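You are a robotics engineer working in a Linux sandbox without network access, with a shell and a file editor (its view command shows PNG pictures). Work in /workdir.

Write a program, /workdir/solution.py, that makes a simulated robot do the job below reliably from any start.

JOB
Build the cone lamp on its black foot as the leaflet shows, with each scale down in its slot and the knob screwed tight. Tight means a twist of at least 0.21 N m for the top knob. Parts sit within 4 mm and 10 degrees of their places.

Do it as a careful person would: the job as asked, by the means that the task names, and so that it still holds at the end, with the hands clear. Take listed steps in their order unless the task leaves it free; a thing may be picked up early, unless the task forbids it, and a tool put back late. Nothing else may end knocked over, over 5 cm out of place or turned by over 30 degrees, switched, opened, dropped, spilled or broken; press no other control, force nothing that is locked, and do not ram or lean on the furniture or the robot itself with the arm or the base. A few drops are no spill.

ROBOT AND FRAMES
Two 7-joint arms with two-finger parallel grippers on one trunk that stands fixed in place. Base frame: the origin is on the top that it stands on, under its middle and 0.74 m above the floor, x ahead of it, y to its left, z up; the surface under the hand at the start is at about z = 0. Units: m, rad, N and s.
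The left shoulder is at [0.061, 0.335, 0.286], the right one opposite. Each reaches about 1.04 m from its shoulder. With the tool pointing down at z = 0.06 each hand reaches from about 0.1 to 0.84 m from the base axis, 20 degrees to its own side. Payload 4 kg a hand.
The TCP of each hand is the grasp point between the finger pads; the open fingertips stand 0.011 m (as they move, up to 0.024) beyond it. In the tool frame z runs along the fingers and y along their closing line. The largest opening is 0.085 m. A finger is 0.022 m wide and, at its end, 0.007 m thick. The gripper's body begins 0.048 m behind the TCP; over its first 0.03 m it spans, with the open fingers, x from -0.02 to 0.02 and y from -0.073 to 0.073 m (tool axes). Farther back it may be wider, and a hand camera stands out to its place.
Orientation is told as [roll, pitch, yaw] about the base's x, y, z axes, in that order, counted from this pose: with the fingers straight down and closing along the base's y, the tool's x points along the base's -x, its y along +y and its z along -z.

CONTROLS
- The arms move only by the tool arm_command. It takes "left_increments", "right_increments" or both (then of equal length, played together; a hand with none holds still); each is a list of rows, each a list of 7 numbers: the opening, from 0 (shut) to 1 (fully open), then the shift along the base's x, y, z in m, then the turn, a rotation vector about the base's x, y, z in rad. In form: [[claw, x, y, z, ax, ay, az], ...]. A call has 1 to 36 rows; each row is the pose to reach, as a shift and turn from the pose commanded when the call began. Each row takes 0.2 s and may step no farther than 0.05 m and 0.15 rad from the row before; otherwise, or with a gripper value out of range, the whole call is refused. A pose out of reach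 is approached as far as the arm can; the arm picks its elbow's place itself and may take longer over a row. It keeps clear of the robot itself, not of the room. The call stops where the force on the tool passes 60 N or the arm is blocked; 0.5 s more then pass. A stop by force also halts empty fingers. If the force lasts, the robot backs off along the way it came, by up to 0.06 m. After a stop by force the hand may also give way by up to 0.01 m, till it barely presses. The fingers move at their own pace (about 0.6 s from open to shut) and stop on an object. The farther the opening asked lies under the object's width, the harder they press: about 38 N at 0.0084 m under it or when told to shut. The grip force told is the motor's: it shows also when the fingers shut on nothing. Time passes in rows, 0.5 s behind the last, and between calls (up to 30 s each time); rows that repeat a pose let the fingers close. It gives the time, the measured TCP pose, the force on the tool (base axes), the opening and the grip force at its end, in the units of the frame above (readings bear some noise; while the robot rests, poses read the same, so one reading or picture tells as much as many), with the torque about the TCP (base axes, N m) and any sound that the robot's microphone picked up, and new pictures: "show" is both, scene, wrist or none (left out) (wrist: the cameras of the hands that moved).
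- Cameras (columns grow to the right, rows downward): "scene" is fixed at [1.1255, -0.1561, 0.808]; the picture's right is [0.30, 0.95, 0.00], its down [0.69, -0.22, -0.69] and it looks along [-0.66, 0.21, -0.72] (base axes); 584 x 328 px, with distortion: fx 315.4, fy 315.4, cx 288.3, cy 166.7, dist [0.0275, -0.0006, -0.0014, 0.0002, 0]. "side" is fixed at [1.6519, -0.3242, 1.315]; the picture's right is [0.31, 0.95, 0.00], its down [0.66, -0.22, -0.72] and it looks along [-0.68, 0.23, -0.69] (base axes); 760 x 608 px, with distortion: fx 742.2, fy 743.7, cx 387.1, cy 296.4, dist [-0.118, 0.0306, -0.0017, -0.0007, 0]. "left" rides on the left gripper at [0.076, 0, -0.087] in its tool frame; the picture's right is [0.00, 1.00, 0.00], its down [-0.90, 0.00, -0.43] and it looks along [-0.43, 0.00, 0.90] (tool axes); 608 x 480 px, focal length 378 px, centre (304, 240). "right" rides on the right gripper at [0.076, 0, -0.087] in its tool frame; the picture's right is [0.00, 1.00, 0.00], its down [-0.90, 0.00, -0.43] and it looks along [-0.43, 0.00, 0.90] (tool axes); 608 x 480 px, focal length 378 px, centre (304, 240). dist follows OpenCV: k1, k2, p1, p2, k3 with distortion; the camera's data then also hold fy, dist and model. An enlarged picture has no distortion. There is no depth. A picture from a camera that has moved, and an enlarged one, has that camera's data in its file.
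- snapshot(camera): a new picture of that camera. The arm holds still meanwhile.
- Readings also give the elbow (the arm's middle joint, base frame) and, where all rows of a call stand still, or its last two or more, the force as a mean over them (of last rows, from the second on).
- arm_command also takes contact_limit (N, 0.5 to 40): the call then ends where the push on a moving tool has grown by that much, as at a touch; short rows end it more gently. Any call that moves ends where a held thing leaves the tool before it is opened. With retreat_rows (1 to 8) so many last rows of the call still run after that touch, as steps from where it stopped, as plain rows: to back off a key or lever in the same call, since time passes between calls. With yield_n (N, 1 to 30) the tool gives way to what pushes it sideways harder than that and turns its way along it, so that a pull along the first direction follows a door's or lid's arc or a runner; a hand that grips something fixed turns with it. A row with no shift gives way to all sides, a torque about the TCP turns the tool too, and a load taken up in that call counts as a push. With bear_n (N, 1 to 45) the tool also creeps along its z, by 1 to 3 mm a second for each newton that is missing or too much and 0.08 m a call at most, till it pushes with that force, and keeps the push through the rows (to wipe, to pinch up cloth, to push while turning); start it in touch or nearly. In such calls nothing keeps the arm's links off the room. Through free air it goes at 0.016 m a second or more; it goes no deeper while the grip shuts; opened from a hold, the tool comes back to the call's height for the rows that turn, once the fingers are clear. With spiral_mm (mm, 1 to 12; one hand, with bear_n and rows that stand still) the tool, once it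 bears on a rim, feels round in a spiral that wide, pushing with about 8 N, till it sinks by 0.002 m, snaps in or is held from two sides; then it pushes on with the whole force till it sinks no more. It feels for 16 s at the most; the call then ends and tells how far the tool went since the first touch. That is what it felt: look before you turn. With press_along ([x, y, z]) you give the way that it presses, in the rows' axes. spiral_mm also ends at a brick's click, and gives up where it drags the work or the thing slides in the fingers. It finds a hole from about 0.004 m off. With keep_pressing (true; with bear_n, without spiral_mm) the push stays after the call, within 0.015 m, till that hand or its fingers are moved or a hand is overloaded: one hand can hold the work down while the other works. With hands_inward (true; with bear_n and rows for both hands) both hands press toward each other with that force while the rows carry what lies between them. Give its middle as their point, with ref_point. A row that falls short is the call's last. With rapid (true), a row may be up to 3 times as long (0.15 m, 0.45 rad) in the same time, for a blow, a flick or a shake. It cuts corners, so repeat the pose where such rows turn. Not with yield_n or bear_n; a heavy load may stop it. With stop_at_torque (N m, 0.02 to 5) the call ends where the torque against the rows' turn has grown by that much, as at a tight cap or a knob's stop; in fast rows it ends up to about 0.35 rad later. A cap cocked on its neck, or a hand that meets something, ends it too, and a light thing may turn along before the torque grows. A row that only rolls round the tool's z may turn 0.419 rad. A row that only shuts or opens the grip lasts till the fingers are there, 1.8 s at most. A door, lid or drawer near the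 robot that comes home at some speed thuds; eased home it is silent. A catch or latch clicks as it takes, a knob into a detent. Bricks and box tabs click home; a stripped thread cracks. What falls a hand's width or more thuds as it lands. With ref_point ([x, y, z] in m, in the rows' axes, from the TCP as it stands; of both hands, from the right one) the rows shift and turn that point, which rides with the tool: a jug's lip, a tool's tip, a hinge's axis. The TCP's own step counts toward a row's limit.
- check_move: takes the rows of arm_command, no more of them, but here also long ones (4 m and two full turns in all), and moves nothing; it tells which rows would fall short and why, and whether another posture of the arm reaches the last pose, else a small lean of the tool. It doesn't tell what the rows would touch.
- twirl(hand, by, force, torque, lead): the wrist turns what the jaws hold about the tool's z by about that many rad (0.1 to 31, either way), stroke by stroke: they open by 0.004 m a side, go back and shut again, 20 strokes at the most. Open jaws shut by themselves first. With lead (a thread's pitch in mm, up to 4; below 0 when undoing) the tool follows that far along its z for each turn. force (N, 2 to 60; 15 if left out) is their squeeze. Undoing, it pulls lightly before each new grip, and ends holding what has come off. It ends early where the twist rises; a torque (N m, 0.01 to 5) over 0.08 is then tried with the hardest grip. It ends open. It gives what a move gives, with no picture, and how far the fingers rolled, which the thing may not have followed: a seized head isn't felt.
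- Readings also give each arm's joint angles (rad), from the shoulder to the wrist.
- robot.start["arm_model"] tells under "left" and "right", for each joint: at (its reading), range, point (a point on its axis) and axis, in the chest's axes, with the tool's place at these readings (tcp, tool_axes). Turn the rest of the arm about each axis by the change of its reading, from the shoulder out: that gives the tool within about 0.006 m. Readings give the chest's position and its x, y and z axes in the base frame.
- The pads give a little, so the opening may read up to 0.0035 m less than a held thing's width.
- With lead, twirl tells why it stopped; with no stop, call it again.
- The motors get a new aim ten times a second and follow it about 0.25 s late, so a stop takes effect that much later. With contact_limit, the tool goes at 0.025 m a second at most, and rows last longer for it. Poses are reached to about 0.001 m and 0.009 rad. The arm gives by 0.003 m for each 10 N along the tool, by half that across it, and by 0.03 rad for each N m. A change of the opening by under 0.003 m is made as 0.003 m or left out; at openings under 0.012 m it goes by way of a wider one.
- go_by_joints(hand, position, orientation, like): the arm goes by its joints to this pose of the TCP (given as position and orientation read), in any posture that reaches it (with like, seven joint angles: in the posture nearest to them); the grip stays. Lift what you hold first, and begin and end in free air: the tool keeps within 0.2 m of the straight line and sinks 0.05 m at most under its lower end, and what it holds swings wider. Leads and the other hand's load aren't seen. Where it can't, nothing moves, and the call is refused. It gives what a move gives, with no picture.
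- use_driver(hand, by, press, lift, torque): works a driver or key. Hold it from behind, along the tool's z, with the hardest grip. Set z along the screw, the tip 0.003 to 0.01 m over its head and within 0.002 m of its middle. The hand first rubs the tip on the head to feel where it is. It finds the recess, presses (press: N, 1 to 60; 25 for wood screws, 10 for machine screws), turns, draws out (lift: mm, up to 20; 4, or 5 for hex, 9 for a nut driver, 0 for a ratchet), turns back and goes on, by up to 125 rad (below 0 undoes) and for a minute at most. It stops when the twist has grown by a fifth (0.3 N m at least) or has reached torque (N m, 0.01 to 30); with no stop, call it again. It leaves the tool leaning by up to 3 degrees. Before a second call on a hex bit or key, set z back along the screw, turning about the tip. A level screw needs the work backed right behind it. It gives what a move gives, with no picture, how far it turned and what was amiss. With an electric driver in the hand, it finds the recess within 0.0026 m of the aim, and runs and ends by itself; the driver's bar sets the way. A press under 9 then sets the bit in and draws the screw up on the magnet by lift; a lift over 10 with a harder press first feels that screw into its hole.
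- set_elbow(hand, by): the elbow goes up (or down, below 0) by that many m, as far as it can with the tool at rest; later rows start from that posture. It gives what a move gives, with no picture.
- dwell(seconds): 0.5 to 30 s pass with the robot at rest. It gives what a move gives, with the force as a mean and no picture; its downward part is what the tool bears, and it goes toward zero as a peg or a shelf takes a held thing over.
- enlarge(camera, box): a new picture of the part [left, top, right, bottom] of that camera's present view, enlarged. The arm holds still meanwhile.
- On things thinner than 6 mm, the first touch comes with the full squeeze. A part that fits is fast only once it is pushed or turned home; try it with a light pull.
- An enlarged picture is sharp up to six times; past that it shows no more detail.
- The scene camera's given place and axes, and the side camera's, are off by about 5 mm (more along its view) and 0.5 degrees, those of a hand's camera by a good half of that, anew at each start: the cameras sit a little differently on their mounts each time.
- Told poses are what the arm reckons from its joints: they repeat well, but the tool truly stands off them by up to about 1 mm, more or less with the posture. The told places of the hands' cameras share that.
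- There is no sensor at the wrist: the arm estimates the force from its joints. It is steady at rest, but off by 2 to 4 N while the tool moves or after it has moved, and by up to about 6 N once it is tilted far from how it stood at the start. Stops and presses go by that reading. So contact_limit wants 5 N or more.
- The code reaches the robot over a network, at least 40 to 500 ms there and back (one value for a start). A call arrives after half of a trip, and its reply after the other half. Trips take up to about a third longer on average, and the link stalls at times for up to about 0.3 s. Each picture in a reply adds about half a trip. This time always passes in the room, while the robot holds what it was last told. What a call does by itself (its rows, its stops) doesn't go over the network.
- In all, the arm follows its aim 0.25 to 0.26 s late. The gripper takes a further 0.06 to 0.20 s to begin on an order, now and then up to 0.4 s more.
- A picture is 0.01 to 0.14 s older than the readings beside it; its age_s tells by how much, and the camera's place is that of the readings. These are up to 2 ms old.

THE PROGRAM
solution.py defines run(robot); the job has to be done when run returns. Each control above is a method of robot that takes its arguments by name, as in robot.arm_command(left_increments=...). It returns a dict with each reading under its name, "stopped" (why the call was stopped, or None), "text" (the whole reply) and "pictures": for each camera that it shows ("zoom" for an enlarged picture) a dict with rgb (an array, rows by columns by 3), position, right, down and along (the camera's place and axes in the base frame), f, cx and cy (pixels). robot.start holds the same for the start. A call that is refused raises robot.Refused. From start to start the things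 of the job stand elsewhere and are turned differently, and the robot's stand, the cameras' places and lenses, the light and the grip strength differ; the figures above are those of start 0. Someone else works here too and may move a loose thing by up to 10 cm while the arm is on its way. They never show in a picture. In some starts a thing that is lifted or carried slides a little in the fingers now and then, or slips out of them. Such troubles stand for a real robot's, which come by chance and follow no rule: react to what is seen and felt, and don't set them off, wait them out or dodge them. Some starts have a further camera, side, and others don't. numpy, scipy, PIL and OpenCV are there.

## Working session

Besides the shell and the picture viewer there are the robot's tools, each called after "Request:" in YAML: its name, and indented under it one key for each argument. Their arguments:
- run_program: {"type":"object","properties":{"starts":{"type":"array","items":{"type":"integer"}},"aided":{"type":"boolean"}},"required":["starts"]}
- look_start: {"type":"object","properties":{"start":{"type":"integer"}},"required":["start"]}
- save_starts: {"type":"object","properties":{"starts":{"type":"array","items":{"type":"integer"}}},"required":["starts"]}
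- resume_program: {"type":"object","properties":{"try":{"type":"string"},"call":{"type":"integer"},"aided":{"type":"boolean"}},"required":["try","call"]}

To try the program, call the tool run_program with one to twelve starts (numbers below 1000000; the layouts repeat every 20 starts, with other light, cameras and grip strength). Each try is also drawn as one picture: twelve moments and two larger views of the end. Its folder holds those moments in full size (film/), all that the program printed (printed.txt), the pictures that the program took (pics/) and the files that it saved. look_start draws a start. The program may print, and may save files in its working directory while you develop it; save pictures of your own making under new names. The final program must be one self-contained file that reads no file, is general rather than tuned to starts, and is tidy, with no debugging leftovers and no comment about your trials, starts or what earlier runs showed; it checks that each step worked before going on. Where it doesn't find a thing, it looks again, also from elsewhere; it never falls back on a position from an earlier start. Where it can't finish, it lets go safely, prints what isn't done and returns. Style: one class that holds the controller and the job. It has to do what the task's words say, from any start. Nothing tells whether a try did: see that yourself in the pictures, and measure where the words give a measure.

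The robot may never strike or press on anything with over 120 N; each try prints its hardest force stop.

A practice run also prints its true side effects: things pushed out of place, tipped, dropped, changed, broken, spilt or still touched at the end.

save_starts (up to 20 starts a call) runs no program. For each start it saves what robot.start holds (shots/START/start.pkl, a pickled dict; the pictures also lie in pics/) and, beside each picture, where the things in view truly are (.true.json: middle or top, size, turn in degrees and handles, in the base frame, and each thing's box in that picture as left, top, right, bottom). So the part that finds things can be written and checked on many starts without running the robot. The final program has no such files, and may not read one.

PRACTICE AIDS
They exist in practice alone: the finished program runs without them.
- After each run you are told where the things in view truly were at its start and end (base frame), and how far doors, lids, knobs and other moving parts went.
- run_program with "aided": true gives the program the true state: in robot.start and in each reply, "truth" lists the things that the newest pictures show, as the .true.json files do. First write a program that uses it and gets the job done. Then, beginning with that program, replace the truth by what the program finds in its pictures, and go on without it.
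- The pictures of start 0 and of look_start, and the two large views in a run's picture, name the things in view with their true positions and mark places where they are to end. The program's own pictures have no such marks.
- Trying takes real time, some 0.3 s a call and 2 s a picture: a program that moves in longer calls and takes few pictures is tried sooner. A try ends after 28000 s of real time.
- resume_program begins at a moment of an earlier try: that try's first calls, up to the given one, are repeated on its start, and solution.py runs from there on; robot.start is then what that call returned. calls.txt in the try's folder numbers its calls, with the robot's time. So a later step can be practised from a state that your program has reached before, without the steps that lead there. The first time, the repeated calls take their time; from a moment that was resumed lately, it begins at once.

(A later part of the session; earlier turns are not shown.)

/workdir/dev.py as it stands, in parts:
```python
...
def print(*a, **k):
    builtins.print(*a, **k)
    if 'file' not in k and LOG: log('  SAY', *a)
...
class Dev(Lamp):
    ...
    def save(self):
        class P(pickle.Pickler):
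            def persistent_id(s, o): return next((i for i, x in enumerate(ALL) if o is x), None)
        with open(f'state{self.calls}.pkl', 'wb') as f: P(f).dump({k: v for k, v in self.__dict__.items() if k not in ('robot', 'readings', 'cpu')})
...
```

```bash
cd /workdir && cat src/b_models.py src/d_arm.py
```

```text
# ---------------------------------------------------------------- the hand

CAMERA = pose(0.076, 0, -0.087) @ pose(ry=-25.46 * DEG) @ pose(rz=90 * DEG)


def fingertip(opening):
    """How far the fingertips stand beyond the TCP at an opening."""
    return np.interp(opening, [0, 0.03, 0.056, 0.07, 0.085], [0.0245, 0.0238, 0.0205, 0.017, 0.011])


def finger_faces(opening):
    half, tip = opening / MM / 2, fingertip(opening) / MM
    boxes = [((-11, 11), (half, half + 7), (tip - 38, tip)), ((-13, 13), (half + 2, half + 14), (tip - 45, tip - 12)),
             ((-19, 19), (half + 4, half + 28), (-60, tip - 38))]
    return np.concatenate([block(x, side * np.array(y), z).faces for x, y, z in boxes for side in (1, -1)])


def hand_balls(opening):
    """The hand as balls in the tool frame: centre, radius and the room that each should keep."""
    half, tip = opening / MM / 2, fingertip(opening) / MM
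    body = 28 + 0.8 * half
    groups = [((-7.4, 0, 7.4), [half + 3.5], [tip - 3.6], 3.6, 1.5),
              ((-7.4, 0, 7.4), [half + 3.5], tip - np.array([10, 17, 25, 33]), 3.7, 3),
              ((-6, 6), [half + 8], tip - np.array([19, 30, 40]), 7, 4),
              ((-7, 7), [half + 16], (-29, -44), 13, 6),
              ((-10, 10), (body / 5, body * 3 / 5, body), (-58, -72), 11, 7),
              ((75, 95), [12], (-90, -108), 15, 10),
              ((-42,), [14], (-95, -118), 17, 10),
              ((-18, 18), [18], [-98], 21, 10),
              ((0,), [0], (-130, -170, -210, -250), 46, 15),
              ((0,), [0], [-310], 62, 20)]
    return MM * np.unique([(x, side * y, z, radius, room) for xs, ys, zs, radius, room in groups
                           for x, y, z, side in itertools.product(xs, ys, zs, (1, -1))], axis=0)


def crowding(gaps, room):
    """A cost for the worst of some gaps that should each keep some room."""
    worst = np.maximum(1 - gaps / room, 0).max(-1, initial=0)
    return 5 * worst ** 2 + 50 * (worst > 1)


def clash(tools, opening, other_tool, other_opening):
    """For poses of one hand, a cost for coming close to the other hand."""
    ours, theirs = hand_balls(opening), hand_balls(other_opening)
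    gaps = length(carry(inv(other_tool) @ tools, ours[:, :3])[:, :, None] - theirs[:, :3]) - theirs[:, 3]
    return crowding(gaps.min(-1) - ours[:, 3], 2 * ours[:, 4])


# ---------------------------------------------------------------- the kit, in mm
# A rest is a way in which a part lies on a level surface: its pose there, and the point, the
# width and the hue of a spot on it that stands out from above. Redness is log(red / green).
# A makeshift is a kind of grip that only serves to pass a part to the other hand.

DARK, WHITE, BROWN = (-0.33, -0.33, -0.33), (0, 0, 1), (1.5, -1.7, -0.3)


def round_grips(width, floor, tilts, sides=24, ends=(pose(),), flat=None):
    """Ways to hold a round part by a wall whose free height begins at floor.

    A twelve-sided wall is best held by its flats, one of which faces the yaw given as flat.
    """
    tools, costs = [], []
    for (tilt, cost), yaw, end in itertools.product(tilts.items(), np.arange(sides) * 2 * np.pi / sides, ends):
        corner = np.clip(tilt / 45, -1, 1) * 7 * MM
        low = 4 * MM + (7 * MM - abs(corner)) * abs(np.sin(tilt * DEG))
        tools.append(end @ pose(z=floor * MM + low) @ tool(yaw, tilt * DEG)
                     @ pose(-corner, 0, 4 * MM - fingertip(width * MM)))
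        costs.append(cost + (flat is not None and 1.5 * abs(np.sin(6 * (yaw - flat * DEG)))))
    return Record(tools=np.array(tools), costs=np.array(costs), width=width * MM)


def hooks(holes, yaw):
    """Ways to set a corner of the shut fingertips over one of some holes, with the hand leaning roughly along yaw."""
    corners = [pose(x * 11 * MM, y * 7 * MM, fingertip(0), rz=np.arctan2(-y, -x)) for x in (1, -1) for y in (1, -1)]
    leans = tool(yaw + np.arange(-90, 91, 30)[:, None] * DEG, np.array([-35, -45]) * DEG).reshape(-1, 1, 4, 4)
    return (pose(*holes.T)[:, None, None] @ leans @ inv(corners)).reshape(-1, 4, 4)


def pushers(points, yaw):
    """Ways to set the shut fingertips just over the mat, behind a thing that is to be pushed along yaw."""
    middle, tilts = pose(*points.mean(0)[:2], MAT_TOP, rz=yaw), np.array([0, -25, 25, -45, 45, -62]) * DEG
    x, y, _ = carry(inv(middle), points).T
    tips = pose(x[np.abs(y) < 0.012].min() - np.array([[0.018], [0.03]]), 0, (3 + 11 * np.abs(np.sin(tilts))) * MM)
    leans = tool(np.arange(12)[:, None, None] * 30 * DEG, tilts)
    return (middle @ tips @ leans @ pose(z=-fingertip(0))).reshape(-1, 4, 4)


def head_grips(slants):
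    """Ways to hold a scale by its head, clear of the leaf's neck and with the leaf in view."""
    back = 7.2 + slants / 8 + np.minimum(slants + 20, 0) / 10
    tips = pose(-back * MM, 0, (1.8 + np.abs(slants) / 8) * MM, ry=slants * DEG)
    return Record(tools=tips @ tool(np.pi) @ pose(z=-fingertip(12 * MM)), costs=np.abs(slants) / 8, width=12 * MM)


def leaf_grips(grid):
    """Ways to hold a scale across its leaf, and ways to pinch the leaf's rim."""
    def ways(frames, slants, width, depth):
        tips = np.array(frames)[:, None, None] @ pose(ry=slants * DEG)[:, None] @ pose(rz=np.array([0, np.pi]))
        return Record(tools=tips.reshape(-1, 4, 4) @ pose(z=depth - fingertip(width)), width=width,
                      costs=np.tile(np.repeat(np.abs(np.sin(slants * DEG)), 2), len(frames)))

    grid = grid * MM
    along = unit(np.gradient(grid, axis=0))
    width, rims = 2 * grid[:, -1, 1].max(), []
    widest = grid[:, -1, 1] > width / 2 - 0.3 * MM
    x, _, z = along[widest, -1].mean(0)
    middle = pose(*(grid[widest, -1].mean(0) * (1, 0, 1)), ry=np.arctan2(-z, x))
    for row, (edge, inner) in itertools.product(range(5, 10), ((0, 1), (-1, -2))):
        inward = unit(grid[row, inner] - grid[row, edge])
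        normal = unit(np.cross(inward, along[row, inner]))
        rims.append(pose(*grid[row, edge]))
        rims[-1][:3, :3] = np.c_[np.cross(normal, inward), normal, inward]
    slants = np.arange(-45, 46, 15)
    return [ways([middle], np.r_[slants, slants + 180], width, 6 * MM), ways(rims, slants[1:-1], 3 * MM, 13 * MM)]


def ring(name, radius, slot_radius, slot_angles, hub, grips):
    slots = pose(rz=np.array(slot_angles) * DEG) @ pose(x=slot_radius * MM, z=10 * MM)
    mouths = [outline(carry(slot, oblong((-3.2, 3.2), (-5.2, 5.2), 0) * MM) / MM, 1) for slot in slots]
    body = [plain(lathe([(0, 0), (radius, 0), (radius, 10), (0, 10)])), outline(polygon(6.2, hub, 6), 1),
            outline(polygon(radius, 10, 120), 0)]
    if hub > 10:
        body += [plain(lathe([(15, 10), (15, hub), (0, hub)])), outline(polygon(15, hub, 48), -1)]
    return join(*body, *mouths, name=name, slots=slots, height=hub * MM, fold=len(slots), grips=grips,
                redness=(0.0, 0.55), rests=[(pose(), (0, 0, hub), 12, DARK)])


def scale(name, camber, stations):
    tab = skin([oblong((0, 0), (0, 0), -9.5), oblong((-1.8, 1.8), (-3.8, 3.8), -9.5),
                oblong((-3, 3), (-5, 5), -8.3), oblong((-3, 3), (-5, 5), 0)])
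    grid, grips = leaf(stations, camber), head_grips(np.arange(-20, 21, 5))
    return join(HEAD, plain(tab), skin(grid), name=name, rests=[], grips=grips, passing_grips=grips,
                steep_grips=head_grips(np.arange(-45, 21, 5)), makeshifts=leaf_grips(grid))


def rack(kind, rows):
    slots = np.array([pose(rz=row * np.pi) @ pose(0.016, y) for row in range(rows) for y in (-0.1, 0, 0.1)])
    board = join(plain(block((-25, 25), (-135, 135), (-10, 0))), plain(block((-6, 6), (-125, 125), (-92, -10))),
                 outline(oblong((-25, 25), (-135, 135), 0), 0), name="rack", slots=slots, kind=kind)
    return join(board, *(moved(slot, kind) for slot in slots), board=board, slots=slots, fold=rows,
                name=f"rack of {kind.name}s", rests=[(pose(), (17.5, 0, 14), 13, DARK)])


HEAD = skin([oblong((1, 1), (0, 0), 0), oblong((-6, 9), (-6, 6), 0), oblong((-6, 9), (-6, 6), 13.3),
             oblong((-5.3, 8.3), (-5.3, 5.3), 14), oblong((1, 1), (0, 0), 14)])
FOOT = join(lathe([(55.9, 10), (55.9, 24.5), (53, 28), (45, 30), (0, 30)]),
            lathe([(6, 30), (6, 197), (4.55, 200), (0, 200)], 6),
            lathe([(2.85, 200), (2.85, 217), (2.05, 218), (0, 218)], 12), name="foot")
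FOOT_RIM = join(outline(polygon(55.9, 24.5, 64), 1), name="foot", fold=0,
                rests=[(pose(z=-10 * MM), (0, 0, 24.5), 112, DARK)])
POST_TIP = join(*(outline(polygon(*size), -1) for size in ((6, 197, 6), (4.55, 200, 6), (2.05, 218, 16))))
SLEEVE = join(lathe([(0, 0), (17, 0), (17, 85), (0, 85)], 48), outline(polygon(7.5, 85), 1),
              outline(polygon(7.5, 0)[::-1], 1), name="sleeve", height=85 * MM, fold=0, redness=(-0.2, 0.35),
              grips=round_grips(34, 60, {-60: 0, -52: 0.3, -70: 0.3, 50: 1, 60: 1, -25: 1, 0: 1}, 24,
                                (pose(), pose(z=85 * MM, rx=np.pi))),
              rests=[(pose(), (0, 0, 85), 15, DARK), (pose(z=17 * MM, ry=90 * DEG), (0, 0, 42), 40, WHITE)])
KNOB = join(lathe([(0, 0), (9, 0), (9, 21)]), lathe([(0, 21), (15.8, 21), (15.8, 30), (8, 34), (0, 34)], 16),
            outline(polygon(15.8, 30, 16), 0), outline(polygon(3, 0, 16)[::-1], 1),
            name="knob", height=34 * MM, fold=16, redness=(0.3, 1.2),
            grips=round_grips(31.5, 18, {0: 0, -20: 1, 20: 1, -40: 1.5, 40: 1.5, -55: 2, -70: 2.5}, 48),
            turning_grips=round_grips(31.5, 19, {0: 0}, 16), passing_grips=round_grips(31.5, 19, {0: 0}, 16),
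            makeshifts=[round_grips(18, -14, {0: 0, -20: 0.5, 20: 0.5}, 16, [pose(rx=np.pi)])],
            rests=[(pose(), (0, 0, 28), 31, BROWN), (pose(z=34 * MM, rx=np.pi), (0, 0, 24), 31, BROWN),
                   (pose(z=8.5 * MM, ry=71 * DEG), (0, 0, 25), 26, BROWN)])
RINGS = [
    ring("large ring", 56, 46, range(0, 360, 60), 40,
         round_grips(30, 15, {-35: 0, -45: 0.5, 35: 1, 0: 0.5}, flat=15)),
    ring("medium ring", 46, 36, range(30, 360, 60), 35,
         round_grips(30, 14, {0: 0.2, -25: 0, -40: 0.5, 25: 1}, flat=15)),
    ring("small ring", 29, 20, range(0, 360, 120), 10,
         round_grips(58, 1.8, {0: 0, -20: 0.7, 20: 1, -35: 1, -48: 1.5, -55: 1.7, -62: 2, 40: 2}, 36, flat=0))]
SCALES = [
    scale("large scale", 0.0071, [
        (5.5, 10.4, 5.8), (11.1, 10.2, 9.1), (16.0, 7.8, 16.2), (20.0, 3.1, 23.0), (24.4, -3.7, 28.9),
        (28.2, -11.5, 31.6), (31.2, -20.1, 33.6), (33.4, -29.0, 33.6), (35.4, -38.5, 33.1),
        (37.2, -48.0, 29.3), (38.8, -57.5, 24.4), (40.3, -67.6, 13.4), (41.5, -77.7, 1.4)]),
    scale("medium scale", 0.0084, [
        (5.5, 10.4, 5.7), (10.5, 10.2, 8.3), (15.1, 8.1, 11.7), (19.6, 4.9, 17.2), (25.1, 0.1, 24.6),
        (30.3, -5.8, 28.4), (34.9, -12.6, 31.1), (38.6, -20.0, 32.1), (42.1, -28.0, 32.1),
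        (45.1, -36.3, 29.0), (47.5, -44.6, 24.1), (49.5, -53.6, 14.2), (51.0, -62.7, 1.1)]),
    scale("small scale", 0.0081, [
        (5.5, 10.4, 5.6), (9.6, 10.5, 7.8), (13.6, 9.4, 10.2), (17.6, 7.5, 15.1), (22.8, 4.4, 23.8),
        (27.9, 0.6, 28.4), (32.8, -4.0, 31.7), (37.3, -9.0, 32.7), (41.6, -14.7, 32.8),
        (45.5, -20.6, 30.1), (49.1, -26.8, 26.2), (52.3, -33.6, 17.2), (55.0, -40.6, 2.4)])]
RACKS = [rack(kind, rows) for kind, rows in zip(SCALES, (2, 2, 1))]
LEAFLET = join(plain(skin([[(x, y, z) for x in (-240, 340)] for y, z in ((-185, 0), (-262, 295), (-335, 295))])),
               name="leaflet")
PEG = join(plain(block((-79, -74), (113, 118), (10, 24))), name="peg on the mat")
SHADE = join(plain(lathe([(56, 47), (88, 47), (88, 120), (75, 160), (29, 213)])), name="finished shade")
MAT_TOP, RACK_TOP, FOOT_TOP, HEX_TOP, POST_TOP = 10 * MM, 101.7 * MM, 30.3 * MM, 200 * MM, 218 * MM
THREAD_TOP, TAB = 205.5 * MM, 9.5 * MM


# ---------------------------------------------------------------- the arm, with its elbow up

UPPER_ARM, FOREARM, WRIST = 0.421, 0.3143, 0.3095
ARM_BALLS = np.tile([0, 0, 0, 0.05, 0.04], (5, 1))
ELBOW_UP = [0, 0.2, 0, 1.4, 0, 1.6, 0.4]


def forearm_axes(wrist):
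    """The forearm's frame for a wrist given from the shoulder as (azimuth, distance, height)."""
    azimuth, out, up = np.moveaxis(wrist, -1, 0)
    span = np.hypot(out, up)
    bend = np.arccos(np.clip((span ** 2 + FOREARM ** 2 - UPPER_ARM ** 2) / (2 * span * FOREARM), -1, 1))
    return pose(rz=azimuth) @ pose(ry=np.pi / 2 - np.arctan2(up, out) + bend) @ pose(rz=np.pi)


def posture(shoulder, T):
    """For tool poses: the wrist's azimuth, distance and height, and its three joints' angles."""
    x, y, z = np.moveaxis(T[..., :3, 3] - WRIST * T[..., :3, 2] - shoulder, -1, 0)
    wrist = np.stack([np.arctan2(y, x), np.hypot(x, y), z], -1)
    R = np.swapaxes(forearm_axes(wrist), -1, -2)[..., :3, :3] @ T[..., :3, :3]
    joints = [np.arctan2(-R[..., 1, 2], -R[..., 0, 2]), lean(R), np.arctan2(-R[..., 2, 1], R[..., 2, 0])]
    return np.concatenate([wrist, np.stack(joints, -1)], -1)


def tool_pose(shoulder, six):
    azimuth, out, up, swing, bend, roll = np.moveaxis(six, -1, 0)
    return (pose(*shoulder) @ pose(out * np.cos(azimuth), out * np.sin(azimuth), up) @ forearm_axes(six[..., :3])
            @ pose(rz=swing) @ pose(ry=-bend) @ pose(rz=roll) @ pose(z=WRIST))


def arm_points(shoulder, T):
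    """For tool poses: five points along the upper arm and the forearm."""
    wrist = T[..., :3, 3] - WRIST * T[..., :3, 2]
    elbow = wrist - FOREARM * forearm_axes(posture(shoulder, T)[..., :3])[..., :3, 2]
    stops = (shoulder, 0.6), (shoulder, 0.4), (shoulder, 0.2), (wrist, 0), (wrist, 0.4)
    return np.stack([elbow + part * (end - elbow) for end, part in stops], -2)


def strain(shoulder, T):
    """A cost that grows as poses near the arm's limits, and is infinite beyond them."""
    azimuth, out, up, swing, bend, roll = np.moveaxis(posture(shoulder, T), -1, 0)
    span, across = np.hypot(out, up), -np.sign(shoulder[1]) * azimuth
    spare = np.array([(0.722 - span) / 0.03, (span - 0.255) / 0.03, (out - 0.13) / 0.05, (1.97 - bend) / 0.3,
                      (bend - 0.2) / 0.3, (2.0 - np.abs(swing)) / 1.0, (3.13 - np.abs(roll)) / 0.7,
                      (1.25 - across) / 0.4, (across + 0.8) / 0.3])
    return np.where((spare < 0).any(0), np.inf, (np.maximum(1 - spare, 0) ** 2).sum(0))


def between(A, B, part):
    """The pose, or the poses, that part of the straight way from A to B."""
    shift, spin = (np.multiply.outer(v, part) for v in (B[:3, 3] - A[:3, 3], twist(inv(A) @ B)[3:]))
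    return pose(*shift) @ A @ pose(0, 0, 0, *spin)


def line(A, B, step=0.04, turn=0.12):
    """Poses along the straight way from A to B, without A."""
    change = twist(inv(A) @ B)
    count = int(max(norm(change[:3]) / step, norm(change[3:]) / turn)) + 1
    return between(A, B, np.arange(1, count + 1) / count)


def sweep(shoulder, A, B):
    """Poses from A to B along which the wrist's joints turn evenly and the TCP doesn't sag."""
    parts = np.linspace(0, 1, 200)[:, None]
    six = (1 - parts) * posture(shoulder, A) + parts * posture(shoulder, B)
    for _ in range(3):
        six[:, 2] += np.maximum(np.linspace(A[2, 3], B[2, 3], len(six)) - tool_pose(shoulder, six)[:, 2, 3], 0)
    poses = tool_pose(shoulder, six)
    steps = twist(inv(poses[:-1]) @ poses[1:])
    rows = np.cumsum(np.maximum(length(steps[:, :3]) / 0.04, length(steps[:, 3:]) / 0.12))
    return poses[np.searchsorted(rows, np.linspace(0, rows[-1], int(rows[-1]) + 2)[1:] - 1e-9) + 1]
```

```bash
cd /workdir && awk '$1>=940 && $1<=961' runs/044_start119/joints.txt; cat lastv.py; python lastv.py 044_start119 141 147 150 152 172 173; ls runs/044_start119/film
```

```text
940 left -0.311 0.471 -0.178 1.993 -1.367 1.639 -2.218 | 0.4244 0.0887 0.4202 | 0.16 0.38 0.13 -1.41 1.71 -2.2 | 0.239 0.393 0.661
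942 left -0.312 0.466 -0.176 2.002 -1.372 1.635 -2.213 | 0.4245 0.0892 0.4203 | 0.17 0.38 0.13 -1.41 1.7 -2.2 | 0.2371 0.3933 0.6619
943 left -0.225 0.457 -0.215 2.026 -1.457 1.545 -2.204 | 0.4219 0.0442 0.4198 | 0.05 0.37 0.13 -1.5 1.63 -2.2 | 0.239 0.377 0.664
944 left -0.225 0.457 -0.215 2.026 -1.457 1.545 -2.204 | 0.4218 0.0441 0.4197 | 0.05 0.37 0.13 -1.5 1.63 -2.2 | 0.239 0.377 0.664
945 right 0.063 0.398 0.047 2.1 -1.613 1.553 -1.775 | 0.4202 -0.0104 0.4201 | 0.04 0.35 0.14 1.62 1.52 1.77 | 0.2239 -0.3251 0.673
946 right -0.171 0.415 0.145 2.068 -1.381 1.78 -1.765 | 0.4175 -0.1207 0.4208 | -0.26 0.36 0.14 1.38 1.71 1.78 | 0.2269 -0.364 0.671
947 right -0.169 0.415 0.145 2.066 -1.379 1.78 -1.765 | 0.4175 -0.1204 0.4207 | -0.26 0.36 0.14 1.38 1.71 1.78 | 0.2271 -0.364 0.6701
948 right -0.168 0.208 0.126 1.85 -0.977 1.714 -1.119 | 0.3707 -0.153 0.4132 | -0.25 0.36 0.27 0.97 1.68 1.14 | 0.145 -0.35 0.6971
949 right -0.176 0.134 0.099 1.55 -0.553 1.658 -0.435 | 0.4065 -0.2561 0.4078 | -0.24 0.37 0.38 0.55 1.64 0.46 | 0.1148 -0.3449 0.7032
950 right -0.197 0.134 0.066 1.414 -0.012 1.595 0.435 | 0.4198 -0.4203 0.4002 | -0.23 0.37 0.42 0.0 1.59 -0.41 | 0.1151 -0.346 0.7027
951 left -0.225 0.457 -0.215 2.026 -1.457 1.543 -2.204 | 0.4218 0.0441 0.4196 | 0.05 0.37 0.13 -1.5 1.63 -2.2 | 0.239 0.377 0.664
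952 left 0.178 1.04 -0.255 1.255 -1.508 1.166 -2.52 | 0.6155 -0.157 0.2723 | -0.31 0.6 0.02 -1.67 1.3 -2.53 | 0.417 0.271 0.5001
953 left 0.161 1.196 -0.243 1.302 -1.515 1.148 -2.203 | 0.6057 -0.1405 0.1563 | -0.3 0.58 -0.09 -1.69 1.3 -2.21 | 0.4469 0.273 0.4419
954 left 0.265 1.033 -0.143 1.054 -1.365 1.157 -2.815 | 0.6396 -0.1732 0.2742 | -0.34 0.63 0.06 -1.48 1.22 -2.81 | 0.41 0.2411 0.5021
955 left 0.175 1.005 -0.195 1.398 -1.442 1.127 -2.48 | 0.5834 -0.1275 0.2104 | -0.29 0.57 0.0 -1.56 1.24 -2.48 | 0.4098 0.274 0.5119
956 left 0.183 1.115 -0.182 1.384 -1.475 1.127 -2.374 | 0.5828 -0.1281 0.1511 | -0.29 0.57 -0.06 -1.6 1.24 -2.37 | 0.432 0.2659 0.4719
957 left 0.183 1.114 -0.182 1.386 -1.475 1.127 -2.374 | 0.5828 -0.1281 0.1514 | -0.29 0.57 -0.06 -1.6 1.24 -2.37 | 0.432 0.2662 0.4731
958 left 0.183 1.114 -0.182 1.386 -1.475 1.127 -2.374 | 0.5828 -0.1281 0.1514 | -0.29 0.57 -0.06 -1.6 1.24 -2.37 | 0.432 0.2662 0.4731
959 left 0.183 1.084 -0.182 1.391 -1.468 1.129 -2.4 | 0.5826 -0.1277 0.1665 | -0.29 0.57 -0.04 -1.59 1.24 -2.4 | 0.426 0.2679 0.4831
960 left 0.182 1.019 -0.183 1.401 -1.452 1.131 -2.461 | 0.5823 -0.1276 0.2011 | -0.29 0.57 -0.01 -1.57 1.24 -2.46 | 0.4129 0.271 0.507
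961 left 0.183 0.866 -0.18 1.375 -1.4 1.152 -2.653 | 0.5823 -0.1274 0.2924 | -0.29 0.57 0.08 -1.51 1.24 -2.64 | 0.3752 0.2771 0.5589
import sys,glob,pickle,numpy as np
from PIL import Image
d=glob.glob(f'/workdir/runs/{sys.argv[1]}*')[0]
ns=[int(a) for a in sys.argv[2:]]
if len(ns)==1 and ns[0]<0: ns=sorted(int(f.split('/v')[-1][:-4]) for f in glob.glob(d+'/v*.pkl'))[ns[0]:]
import os
c=min(3,len(ns)); W=Image.new('RGB',(500*c,400*((len(ns)+2)//3)))
for i,n in enumerate(ns):
    if os.path.exists(f'{d}/v{n}.jpg'): im=Image.open(f'{d}/v{n}.jpg')
    else: im=Image.fromarray((255*(pickle.load(open(f'{d}/v{n}.pkl','rb'))['rgb']/255.)**0.6).astype(np.uint8))
    im.thumbnail((500,400)); W.paste(im,(i%3*500,i//3*400))
W.save('/workdir/v/a.png')
00_1018s.png
01_1133s.png
02_1193s.png
03_1331s.png
04_1479s.png
05_1643s.png
06_1730s.png
07_1919s.png
08_2128s.png
09_2361s.png
10_2486s.png
11_2714s.png
```

View /workdir/v/a.png

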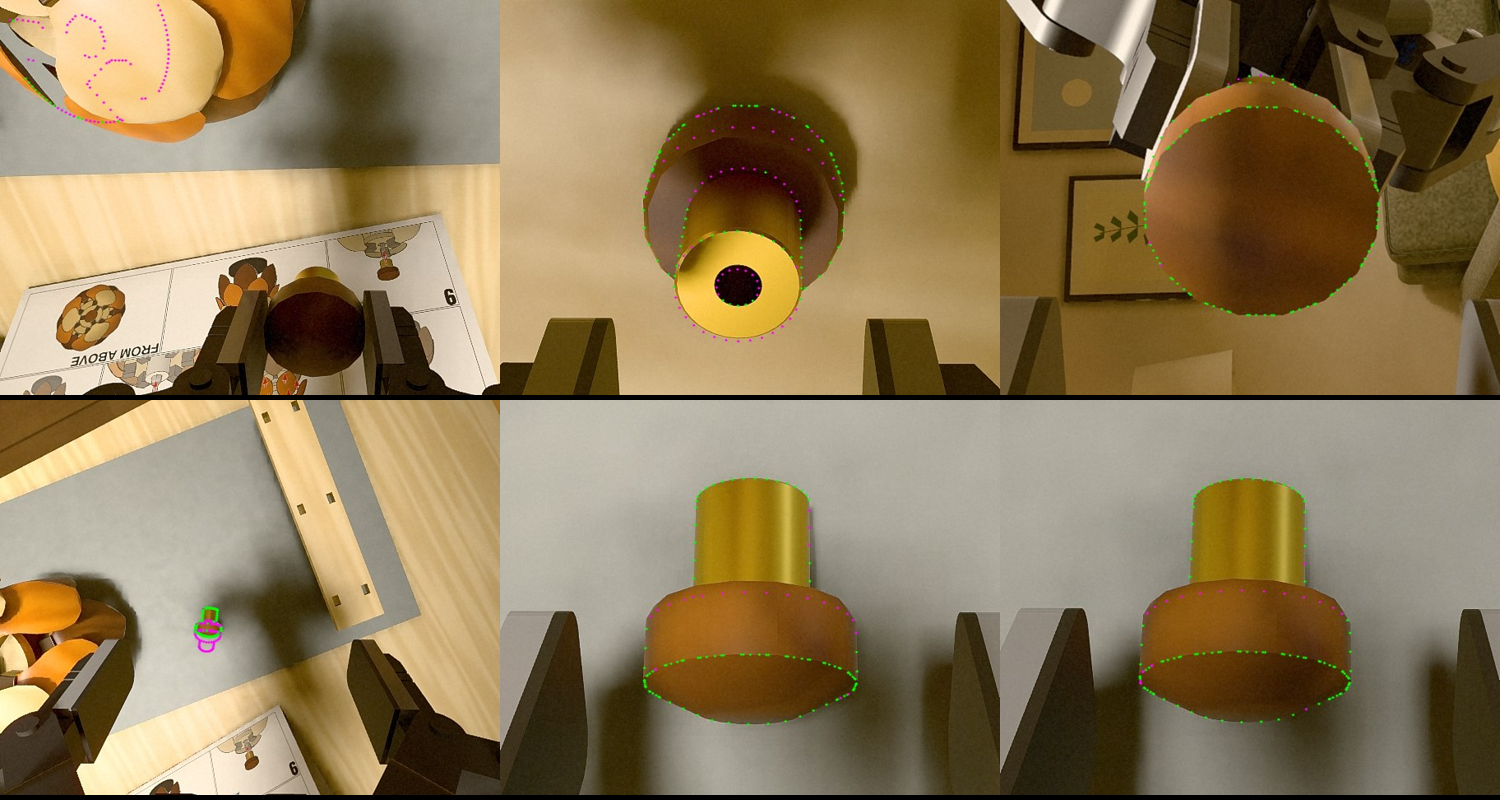

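```bash
cd /workdir && python - <<'E'
from PIL import Image
import glob
fs=sorted(glob.glob('runs/044_start119/film/*.png'))
ims=[Image.open(f) for f in fs]; print(ims[0].size)
sel=[2,3,4,5,6,7]
W=Image.new('RGB',(520*3,416*2))
for i,k in enumerate(sel):
    im=ims[k].convert('RGB'); im.thumbnail((520,416)); W.paste(im,(i%3*520,i//3*416))
W.save('v/a.png')
E
awk '/^ROUND knob 0/,/^ROUND knob 2/' runs/044_start119/log.txt | grep -vE 'locate knob' | cut -c1-200
```

```text
(640, 400)
ROUND knob 0
   plan knob at [442.6 231.4   8.6] yaw 18.8 lean 1.5: left cost 2.2 tool lean 20 lift [69.3 28.7 12. ] posture [-0.2  1.  -0.3]
    feel #617 True off [0.1 0.1 0.7] F [-1.8 -1.8 -0.9] M [ 2.5 -0.1 -0.9]
    grip True w 31.2 f 23.1 F [-1.3 -1.6 -1.5]
    feel #619 True off [0.3 0.5 0.3] F [-1.4 -3.1 -0.3] M [ 3.6 -1.3 -2.2]
DROP knob [368.3  50.5 250.1] yaw 14.1 lean 0.3 kit [[-105.1  -33.8  250.1]]
      #623 arm_command  ['heard: thud']
  SAY Trying again: the knob slipped out of the fingers.
search knob #623 t=1195 cpu=20
    detect knob v98 [367.7  51.3   4.3] yaw 14.3 lean 0.0 share 0.97 n 96
   proof knob [367.7  51.3   4.3] yaw 14.3 lean 0.0 kit [[-106.1  -33.7    4.3]] 0.87
   plan knob at [367.7  51.3   4.3] yaw 14.3 lean 0.0: left cost 68.5 tool lean 70 lift [46.4 58.9 12. ] posture [-0.9  1.4  2.8]
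set_aside knob #649 t=1254 cpu=22
   plan knob at [367.7  51.3   4.3] yaw 14.3 lean 0.0: left cost 68.7 tool lean 70 lift [46.4 58.9 12. ] posture [-0.9  1.4  2.8]
drag knob #649 t=1254 cpu=23
   drags knob kit [[-106.1  -33.7    4.3]] cost 24.7 left hooked False way [ -0.1 -60.    0. ] lean 62
    feel #655 True off [-0.5  0.5 -0.1] F [ 1.7 -5.2 -1.2] M [ 4.7  5.2 -6.3]
    feel #657 True off [ 1.9  4.1 -0.9] F [ 1.3  3.6 -2.8] M [-0.4  5.9 -0.1]
search knob #658 t=1287 cpu=26
    detect knob v103 [290.   12.6  36.3] yaw 4.9 lean 177.8 share 0.60 n 150
   proof knob [290.   12.6  36.3] yaw 4.9 lean 177.8 kit [[-133.8 -115.9   36.3]] 0.21
    tumbled knob v111 [280.   0.   5.] [157. -17.  38.] weight 0.58 share 0.81 n 394
    detect knob v111 [288.6  11.5  -2.9] yaw 5.2 lean 7.2 share 0.70 n 354
   proof knob [280.2   0.    4.5] yaw 157.4 lean 41.1 kit [[-131.8 -131.7    4.5]] 0.72
   plan knob at [280.2   0.    4.5] yaw 157.4 lean 41.1: right cost 61.8 tool lean 19 lift [  2.5 -16.6  57.6] posture [ 1.1  0.3 -1.3]
set_aside knob #732 t=1484 cpu=44
   plan knob at [280.2   0.    4.5] yaw 157.4 lean 41.1: left cost 61.6 tool lean 19 lift [  2.5 -16.6  57.6] posture [ 0.1  1.  -2.2]
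drag knob #732 t=1484 cpu=45
   drags knob kit [[-131.8 -131.7    4.5]] cost 19.1 right hooked False way [15.6 57.9  0. ] lean 0
    feel #739 True off [-0.1  0.3 -0.1] F [ 1.4 -0.4  1. ] M [0.6 0.6 0.6]
      #741 arm_command stopped in row 11 (right hand): touch []
    feel #741 False off [-27.9 -16.2   0.5] F [-0.4  0.2  1.4] M [-1.2 -0.8 -0.4]
search knob #742 t=1518 cpu=49
    detect knob v116 [292.4  10.3  36.6] yaw -6.6 lean 177.0 share 0.57 n 136
   proof knob [292.4  10.3  36.6] yaw -6.6 lean 177.0 kit [[-130.5 -115.9   36.6]] 0.21
    tumbled knob v124 [281.  -1.   4.] [124.   6.  40.] weight 0.59 share 0.81 n 395
    detect knob v124 [292.3  10.4  -2. ] yaw 3.1 lean 3.0 share 0.69 n 353
   proof knob [280.9  -0.6   4.4] yaw 123.9 lean 40.5 kit [[-131.  -131.7    4.4]] 0.77
   plan knob at [280.9  -0.6   4.4] yaw 123.9 lean 40.5: left cost 5.5 tool lean 21 lift [  1.8 -18.2  57.2] posture [ 0.2  1.  -2.1]
    feel #815 True off [ 0.3  0.2 -0.3] F [-1.8  0.7  0.5] M [-2.4 -0.8 -1.4]
    grip True w 32.0 f 24.3 F [-1.7 -1.1 -0.3]
    feel #817 True off [ 0.4  0.5 -0.4] F [-2.  -2.1 -2. ] M [ 3.8 -1.7 -2. ]
    refine held v130 [-0.2  0.4  0.8  0.9 -0.2  0.1] share 0.78 n 109
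    locate held v130 [-0.2  0.4  0.9  1.9 -0.3  0.1] share 0.83 n 108
    feel #825 True off [-0.1 -0.1  2.6] F [ 1.4 -2.5  2.3] M [ 5.1  6.8 -2. ]
    feel #826 True off [-0.2 -0.1  0. ] F [ 2.2 -3.4 -0.1] M [ 5.1  6.3 -1.9]
    feel #828 True off [-0.6  0.2  0.3] F [ 2.1 -1.6 -1.8] M [ 2.4  5.6 -3. ]
RECOVERED
ROUND knob 1
   plan knob at [649.8   1.    9.6] yaw -44.7 lean 0.2: left cost 0.1 tool lean 0 lift [ 0.  0. 45.] posture [ 0.   1.2 -1.8]
    feel #836 True off [-0.1 -0.2 -0.5] F [ 0.3 -1.5 -0.6] M [ 0.9  2.9 -0.4]
    grip True w 32.0 f 25.6 F [-0.6 -2.1 -0.3]
    feel #838 True off [-0.1  0.2  0.1] F [-0.1 -2.9 -1.2] M [ 4.   1.9 -1.7]
DROP knob [533.   45.4 250.6] yaw -104.5 lean 2.7 kit [[ 15.2  78.9 250.6]]
      #842 arm_command  ['heard: thud']
  SAY Trying again: the knob slipped out of the fingers.
search knob #842 t=1764 cpu=70
    detect knob v132 [664.4  94.4   9.2] yaw -176.9 lean 68.1 share 0.70 n 139
   proof knob [664.4  94.4   9.2] yaw -176.9 lean 68.1 kit [[ 73.6 206.4   9.2]] 0.52
   plan knob at [664.4  94.4   9.2] yaw -176.9 lean 68.1: right cost 1.8 tool lean 30 lift [ 0.  0. 45.] posture [-0.7  0.7  1. ]
    feel #872 True off [-0.1 -0.   0.3] F [ 0.3 -2.3  1.2] M [ 2.5 -0.6  2.2]
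    grip True w 32.0 f 25.3 F [ 0.2 -2.5  1.6]
    feel #874 True off [-0.3 -0.2  0.5] F [ 1.2 -1.8 -1.2] M [ 2.8 -1.2  0.6]
    refine held v139 [-0.2  0.1  0.4 -0.1  0.2  0.1] share 0.70 n 118
    locate held v139 [-0.3  0.1  0.6 -0.1  0.2  0.1] share 0.71 n 118
    feel #881 True off [-0.3  0.6  2.3] F [0.2 0.5 4.8] M [ 0.6  0.4 -0.9]
    feel #882 True off [-0.4  0.5  0.1] F [1.3 0.2 1.1] M [ 0.8 -0.5 -1.1]
    feel #884 True off [-0.4  0.1  0.4] F [ 2.1  1.3 -0.7] M [-2.3  1.7 -2.8]
RECOVERED
ROUND knob 2
```

View /workdir/v/a.png

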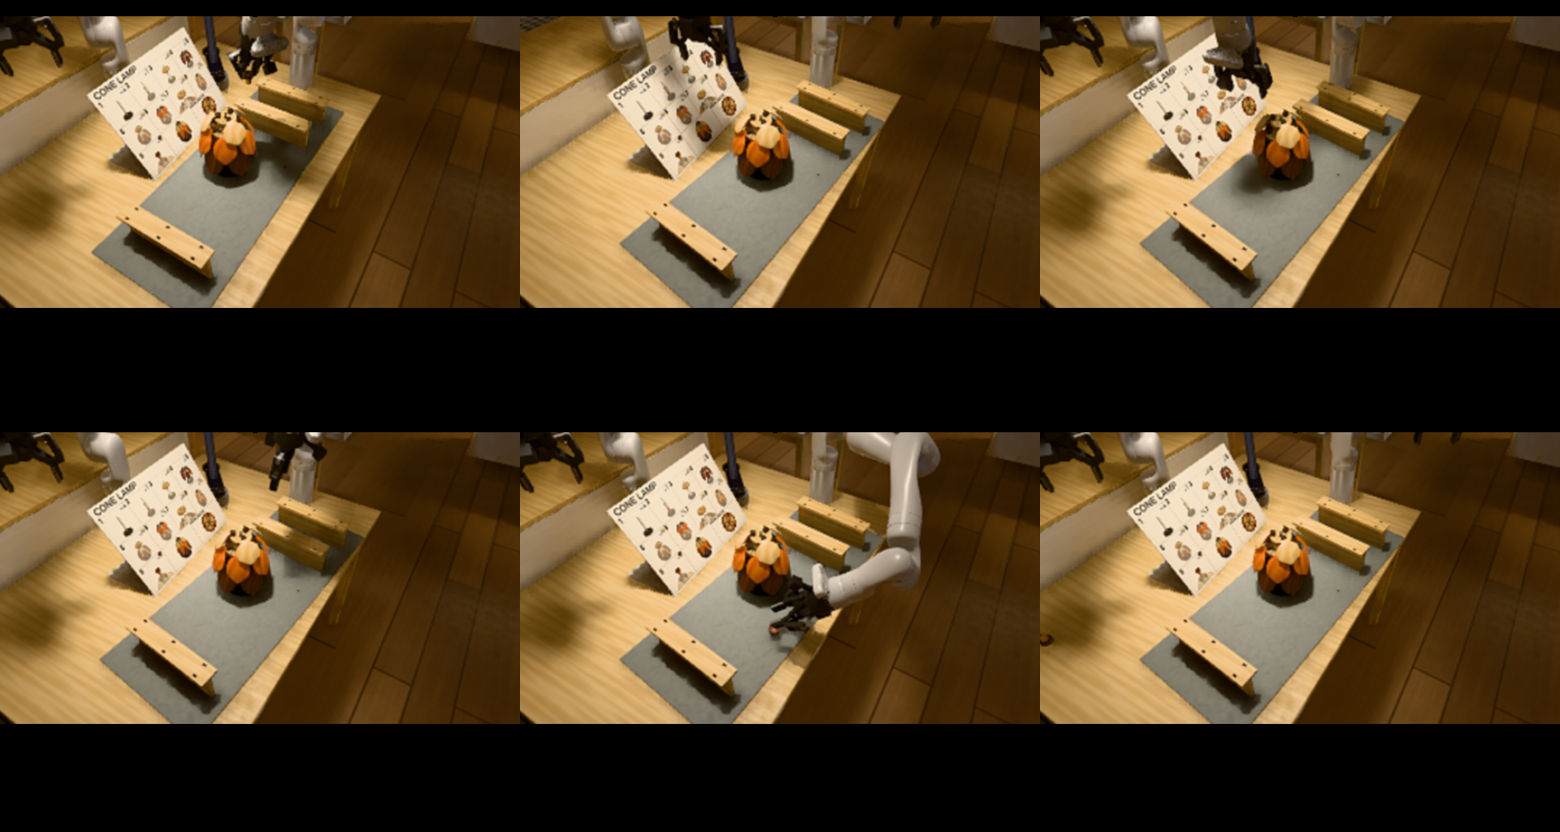

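```bash
cd /workdir && python - <<'E'
from PIL import Image
import glob, numpy as np
fs=sorted(glob.glob('runs/044_start119/film/*.png'))
a,b=[np.array(Image.open(fs[k]).convert('L').crop((80,40,480,380)).resize((1000,850))) for k in (2,3)]
Image.fromarray(np.dstack([a,b,b])).save('v/b.png')
E
python lastv.py 044_start119 98 99 100 102 103 104; awk '$1>=648 && $1<=662' runs/044_start119/joints.txt
```

```text
648 left 0.34 0.325 0.101 1.576 -0.204 1.309 -1.171 | 0.4467 0.1695 0.278 | -0.28 0.43 0.3 -0.17 1.3 -1.22 | 0.1891 0.29 0.6842
650 left 0.339 0.325 0.101 1.576 -0.204 1.309 -1.168 | 0.4468 0.1699 0.2783 | -0.28 0.43 0.3 -0.17 1.3 -1.22 | 0.1891 0.29 0.6842
651 left -0.014 0.534 -0.262 1.424 -0.326 1.527 0.379 | 0.4339 0.1434 0.274 | -0.16 0.5 0.25 -0.43 1.56 0.47 | 0.2731 0.338 0.6491
652 left -0.297 0.85 -0.663 1.307 -0.346 1.637 1.724 | 0.4371 0.1293 0.2703 | -0.05 0.56 0.16 -0.67 1.8 2.02 | 0.3578 0.4281 0.5661
653 left -0.304 1.295 -0.663 1.286 -0.171 1.401 2.276 | 0.4466 0.128 0.0578 | -0.03 0.58 -0.08 -0.69 1.58 2.67 | 0.4431 0.4569 0.4041
654 left -0.304 1.293 -0.665 1.288 -0.169 1.4 2.279 | 0.4465 0.128 0.0579 | -0.03 0.58 -0.08 -0.69 1.58 2.67 | 0.443 0.4571 0.4051
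655 left -0.291 1.312 -0.677 1.417 -0.18 1.241 2.297 | 0.4136 0.0985 0.0341 | -0.08 0.55 -0.11 -0.74 1.46 2.74 | 0.447 0.453 0.3969
656 left -0.291 1.312 -0.677 1.417 -0.18 1.241 2.297 | 0.4138 0.0986 0.0342 | -0.08 0.55 -0.11 -0.74 1.46 2.74 | 0.447 0.453 0.3969
657 left -0.267 1.299 -0.71 1.574 -0.213 1.066 2.286 | 0.3736 0.0597 0.0333 | -0.15 0.51 -0.11 -0.84 1.35 2.8 | 0.448 0.444 0.403
658 left -0.304 1.29 -0.714 1.482 -0.194 1.199 2.295 | 0.4009 0.0859 0.0506 | -0.1 0.53 -0.09 -0.78 1.45 2.77 | 0.4432 0.4571 0.4061
659 left -0.353 0.904 -0.848 1.44 -0.347 1.496 2.044 | 0.4022 0.0871 0.2709 | -0.1 0.54 0.13 -0.77 1.75 2.45 | 0.3652 0.45 0.55
660 left -0.021 0.361 -0.616 1.651 -0.243 1.257 1.201 | 0.3515 0.0562 0.2883 | -0.44 0.42 0.28 -0.44 1.32 1.39 | 0.205 0.34 0.6809
661 left 0.204 -0.101 -0.595 2.025 -0.126 0.766 0.147 | 0.3043 0.0345 0.3096 | -0.89 0.26 0.3 0.01 0.76 -0.01 | 0.016 0.3459 0.7038
```

View /workdir/v/b.png

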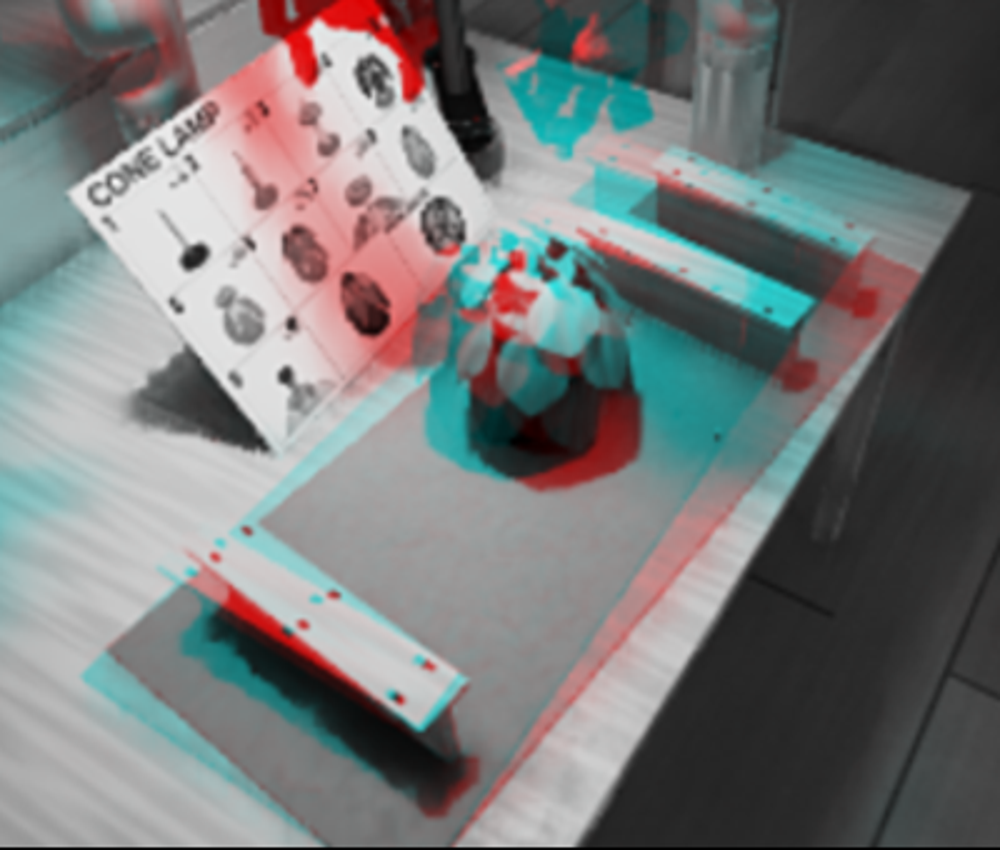

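View /workdir/v/a.png

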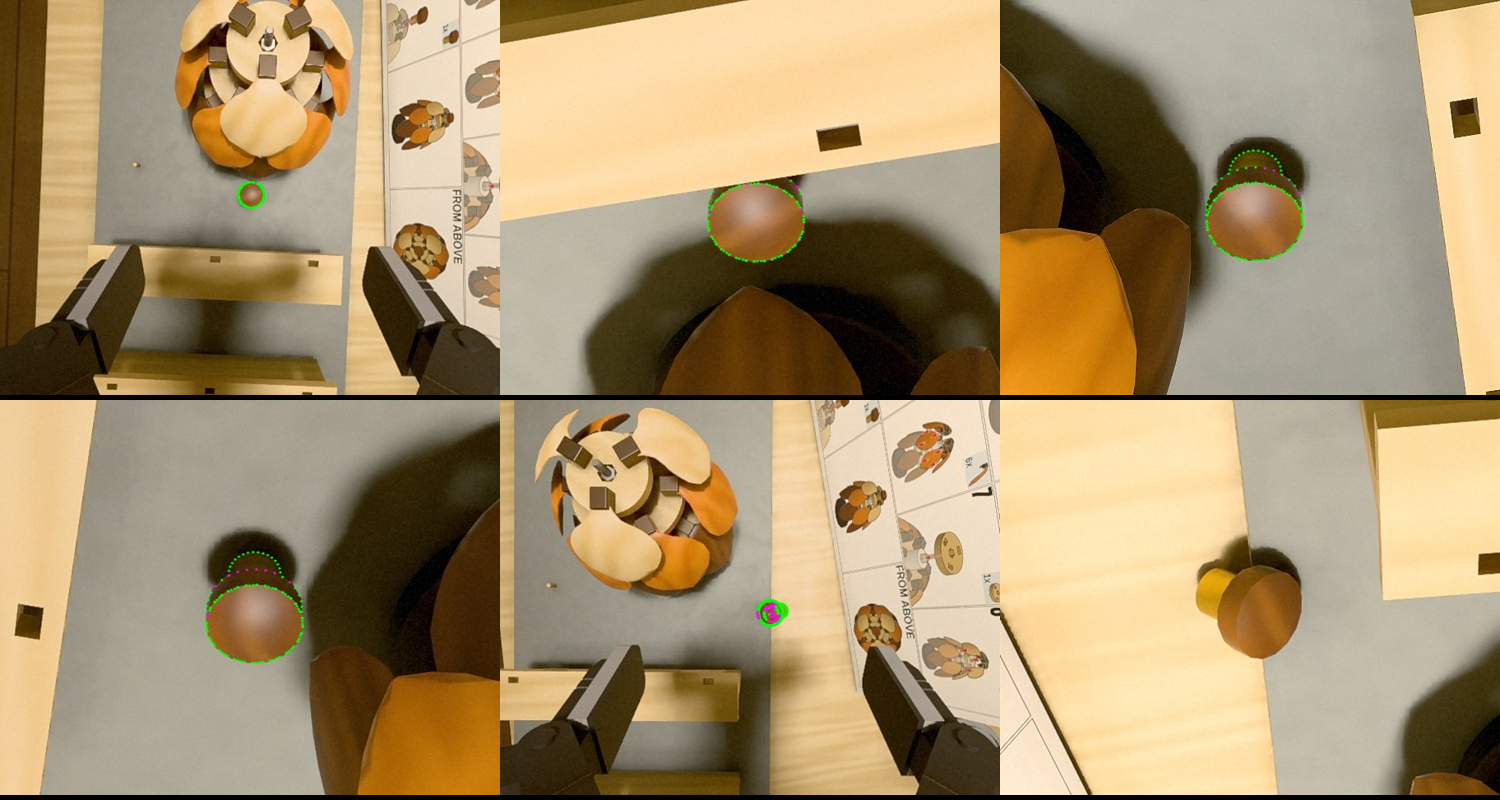

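```bash
cd /workdir && grep -nE ' 12(5[0-9]|[6-9][0-9])' runs/044_start119/calls.txt | cut -c1-160 | head -20; cat vo.py | head -40
```

```text
633:633 1250.1 s arm_command
634:634 1251.3 s arm_command
635:635 1254.4 s arm_command
636:636 1254.8 s enlarge
637:637 1261.3 s arm_command
638:638 1265.0 s arm_command
639:639 1268.7 s arm_command
640:640 1272.5 s arm_command
641:641 1273.6 s arm_command
642:642 1279.8 s arm_command
643:643 1280.9 s arm_command
644:644 1285.0 s arm_command
645:645 1286.9 s arm_command
646:646 1289.5 s arm_command
647:647 1292.2 s arm_command
648:648 1295.0 s arm_command
649:649 1295.4 s snapshot
650:650 1297.2 s arm_command
"""offline access to the views that dev.py saved"""
import os
os.environ["OPENBLAS_NUM_THREADS"]="1"
import pickle,glob,sys
from PIL import Image
exec(compile(''.join(open(f).read() for f in sorted(glob.glob('/workdir/src/[a-e]_*.py'))),'src','exec'))
np.set_printoptions(precision=2,suppress=True,linewidth=200);cv2.setNumThreads(1)
SHAPES={s.name:s for s in(FOOT,SLEEVE,KNOB,*RINGS,*SCALES,LEAFLET,PEG,RACKS[0].board)}
def V(run,n):
    d=pickle.load(open(glob.glob(f'/workdir/runs/{run}*')[0]+f'/v{n}.pkl','rb'));v=Record(**d);v.slopes={}
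    v.root=cv2.GaussianBlur(np.sqrt(v.rgb.astype(np.float32)+8),(0,0),0.8);return v
def six(T): return np.r_[twist(T)[:3]*1000,twist(T)[3:]/DEG]
def where(T): return f"{(T[:3,3]*1000).round(1)} yaw {heading(T)/DEG:.1f} lean {lean(T)/DEG:.1f}"
def draw(v,shape,T,im=None,gain=1.4,others=(),r=14):
    if im is None: im=(255*(v.rgb/255.)**(1/gain)).astype(np.uint8)
    E=visible(v,shape,T,others)
    if len(E)<1: return im
    f=probe(v,E,T,2);e=misfit(v,E,T,f);ok=(np.abs(e)<1.2)&(f[2]>.3)
    for u,o in zip(project(v,carry(T,E[:,:3])),ok): cv2.circle(im,(int(u[0]*16),int(u[1]*16)),r,(0,255,0) if o else (255,0,255),-1,cv2.LINE_AA,4)
    return im
def sheet(ims,cols=3,w=608,h=480,names=None):
    out=np.zeros((h*((len(ims)+cols-1)//cols),w*cols,3),np.uint8)
    for i,im in enumerate(ims):
        k=min(w/im.shape[1],h/im.shape[0]);im=cv2.resize(im,None,fx=k,fy=k,interpolation=cv2.INTER_AREA)[:h,:w].copy()
        if names: cv2.putText(im,str(names[i]),(3,14),0,.45,(0,255,255),1,cv2.LINE_AA)
        out[h*(i//cols):h*(i//cols)+im.shape[0],w*(i%cols):w*(i%cols)+im.shape[1]]=im
    Image.fromarray(out).save('/workdir/v/a.png')
def fitparams(make,p0,views,Ts,free,reach=(2,1,.6,.4),others=()):
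    """make(p)->shape with the same number of edges; Ts one per view or a single one; free: indices of pose coords"""
    p=np.array(p0,float);n=len(p);one=not isinstance(Ts,list);Ts=[Ts] if one else Ts
    for r in reach:
        S=make(p);dE=[]
        for i in range(n):
            q=p.copy();q[i]+=1e-4;dE.append((make(q).edges-S.edges)/1e-4)
        dE=np.array(dE);obs=[]
        S.edges=np.c_[S.edges,np.arange(len(S.edges))]
        for k,v in enumerate(views):
            T=Ts[0 if one else k];E=visible(v,S,T,others)
            if len(E)<8: continue
            idx=E[:,13].astype(int);E=E[:,:13];f=probe(v,E,T,max(2,r*MM*resolution(v,T)));obs.append((v,0 if one else k,idx,f))
```

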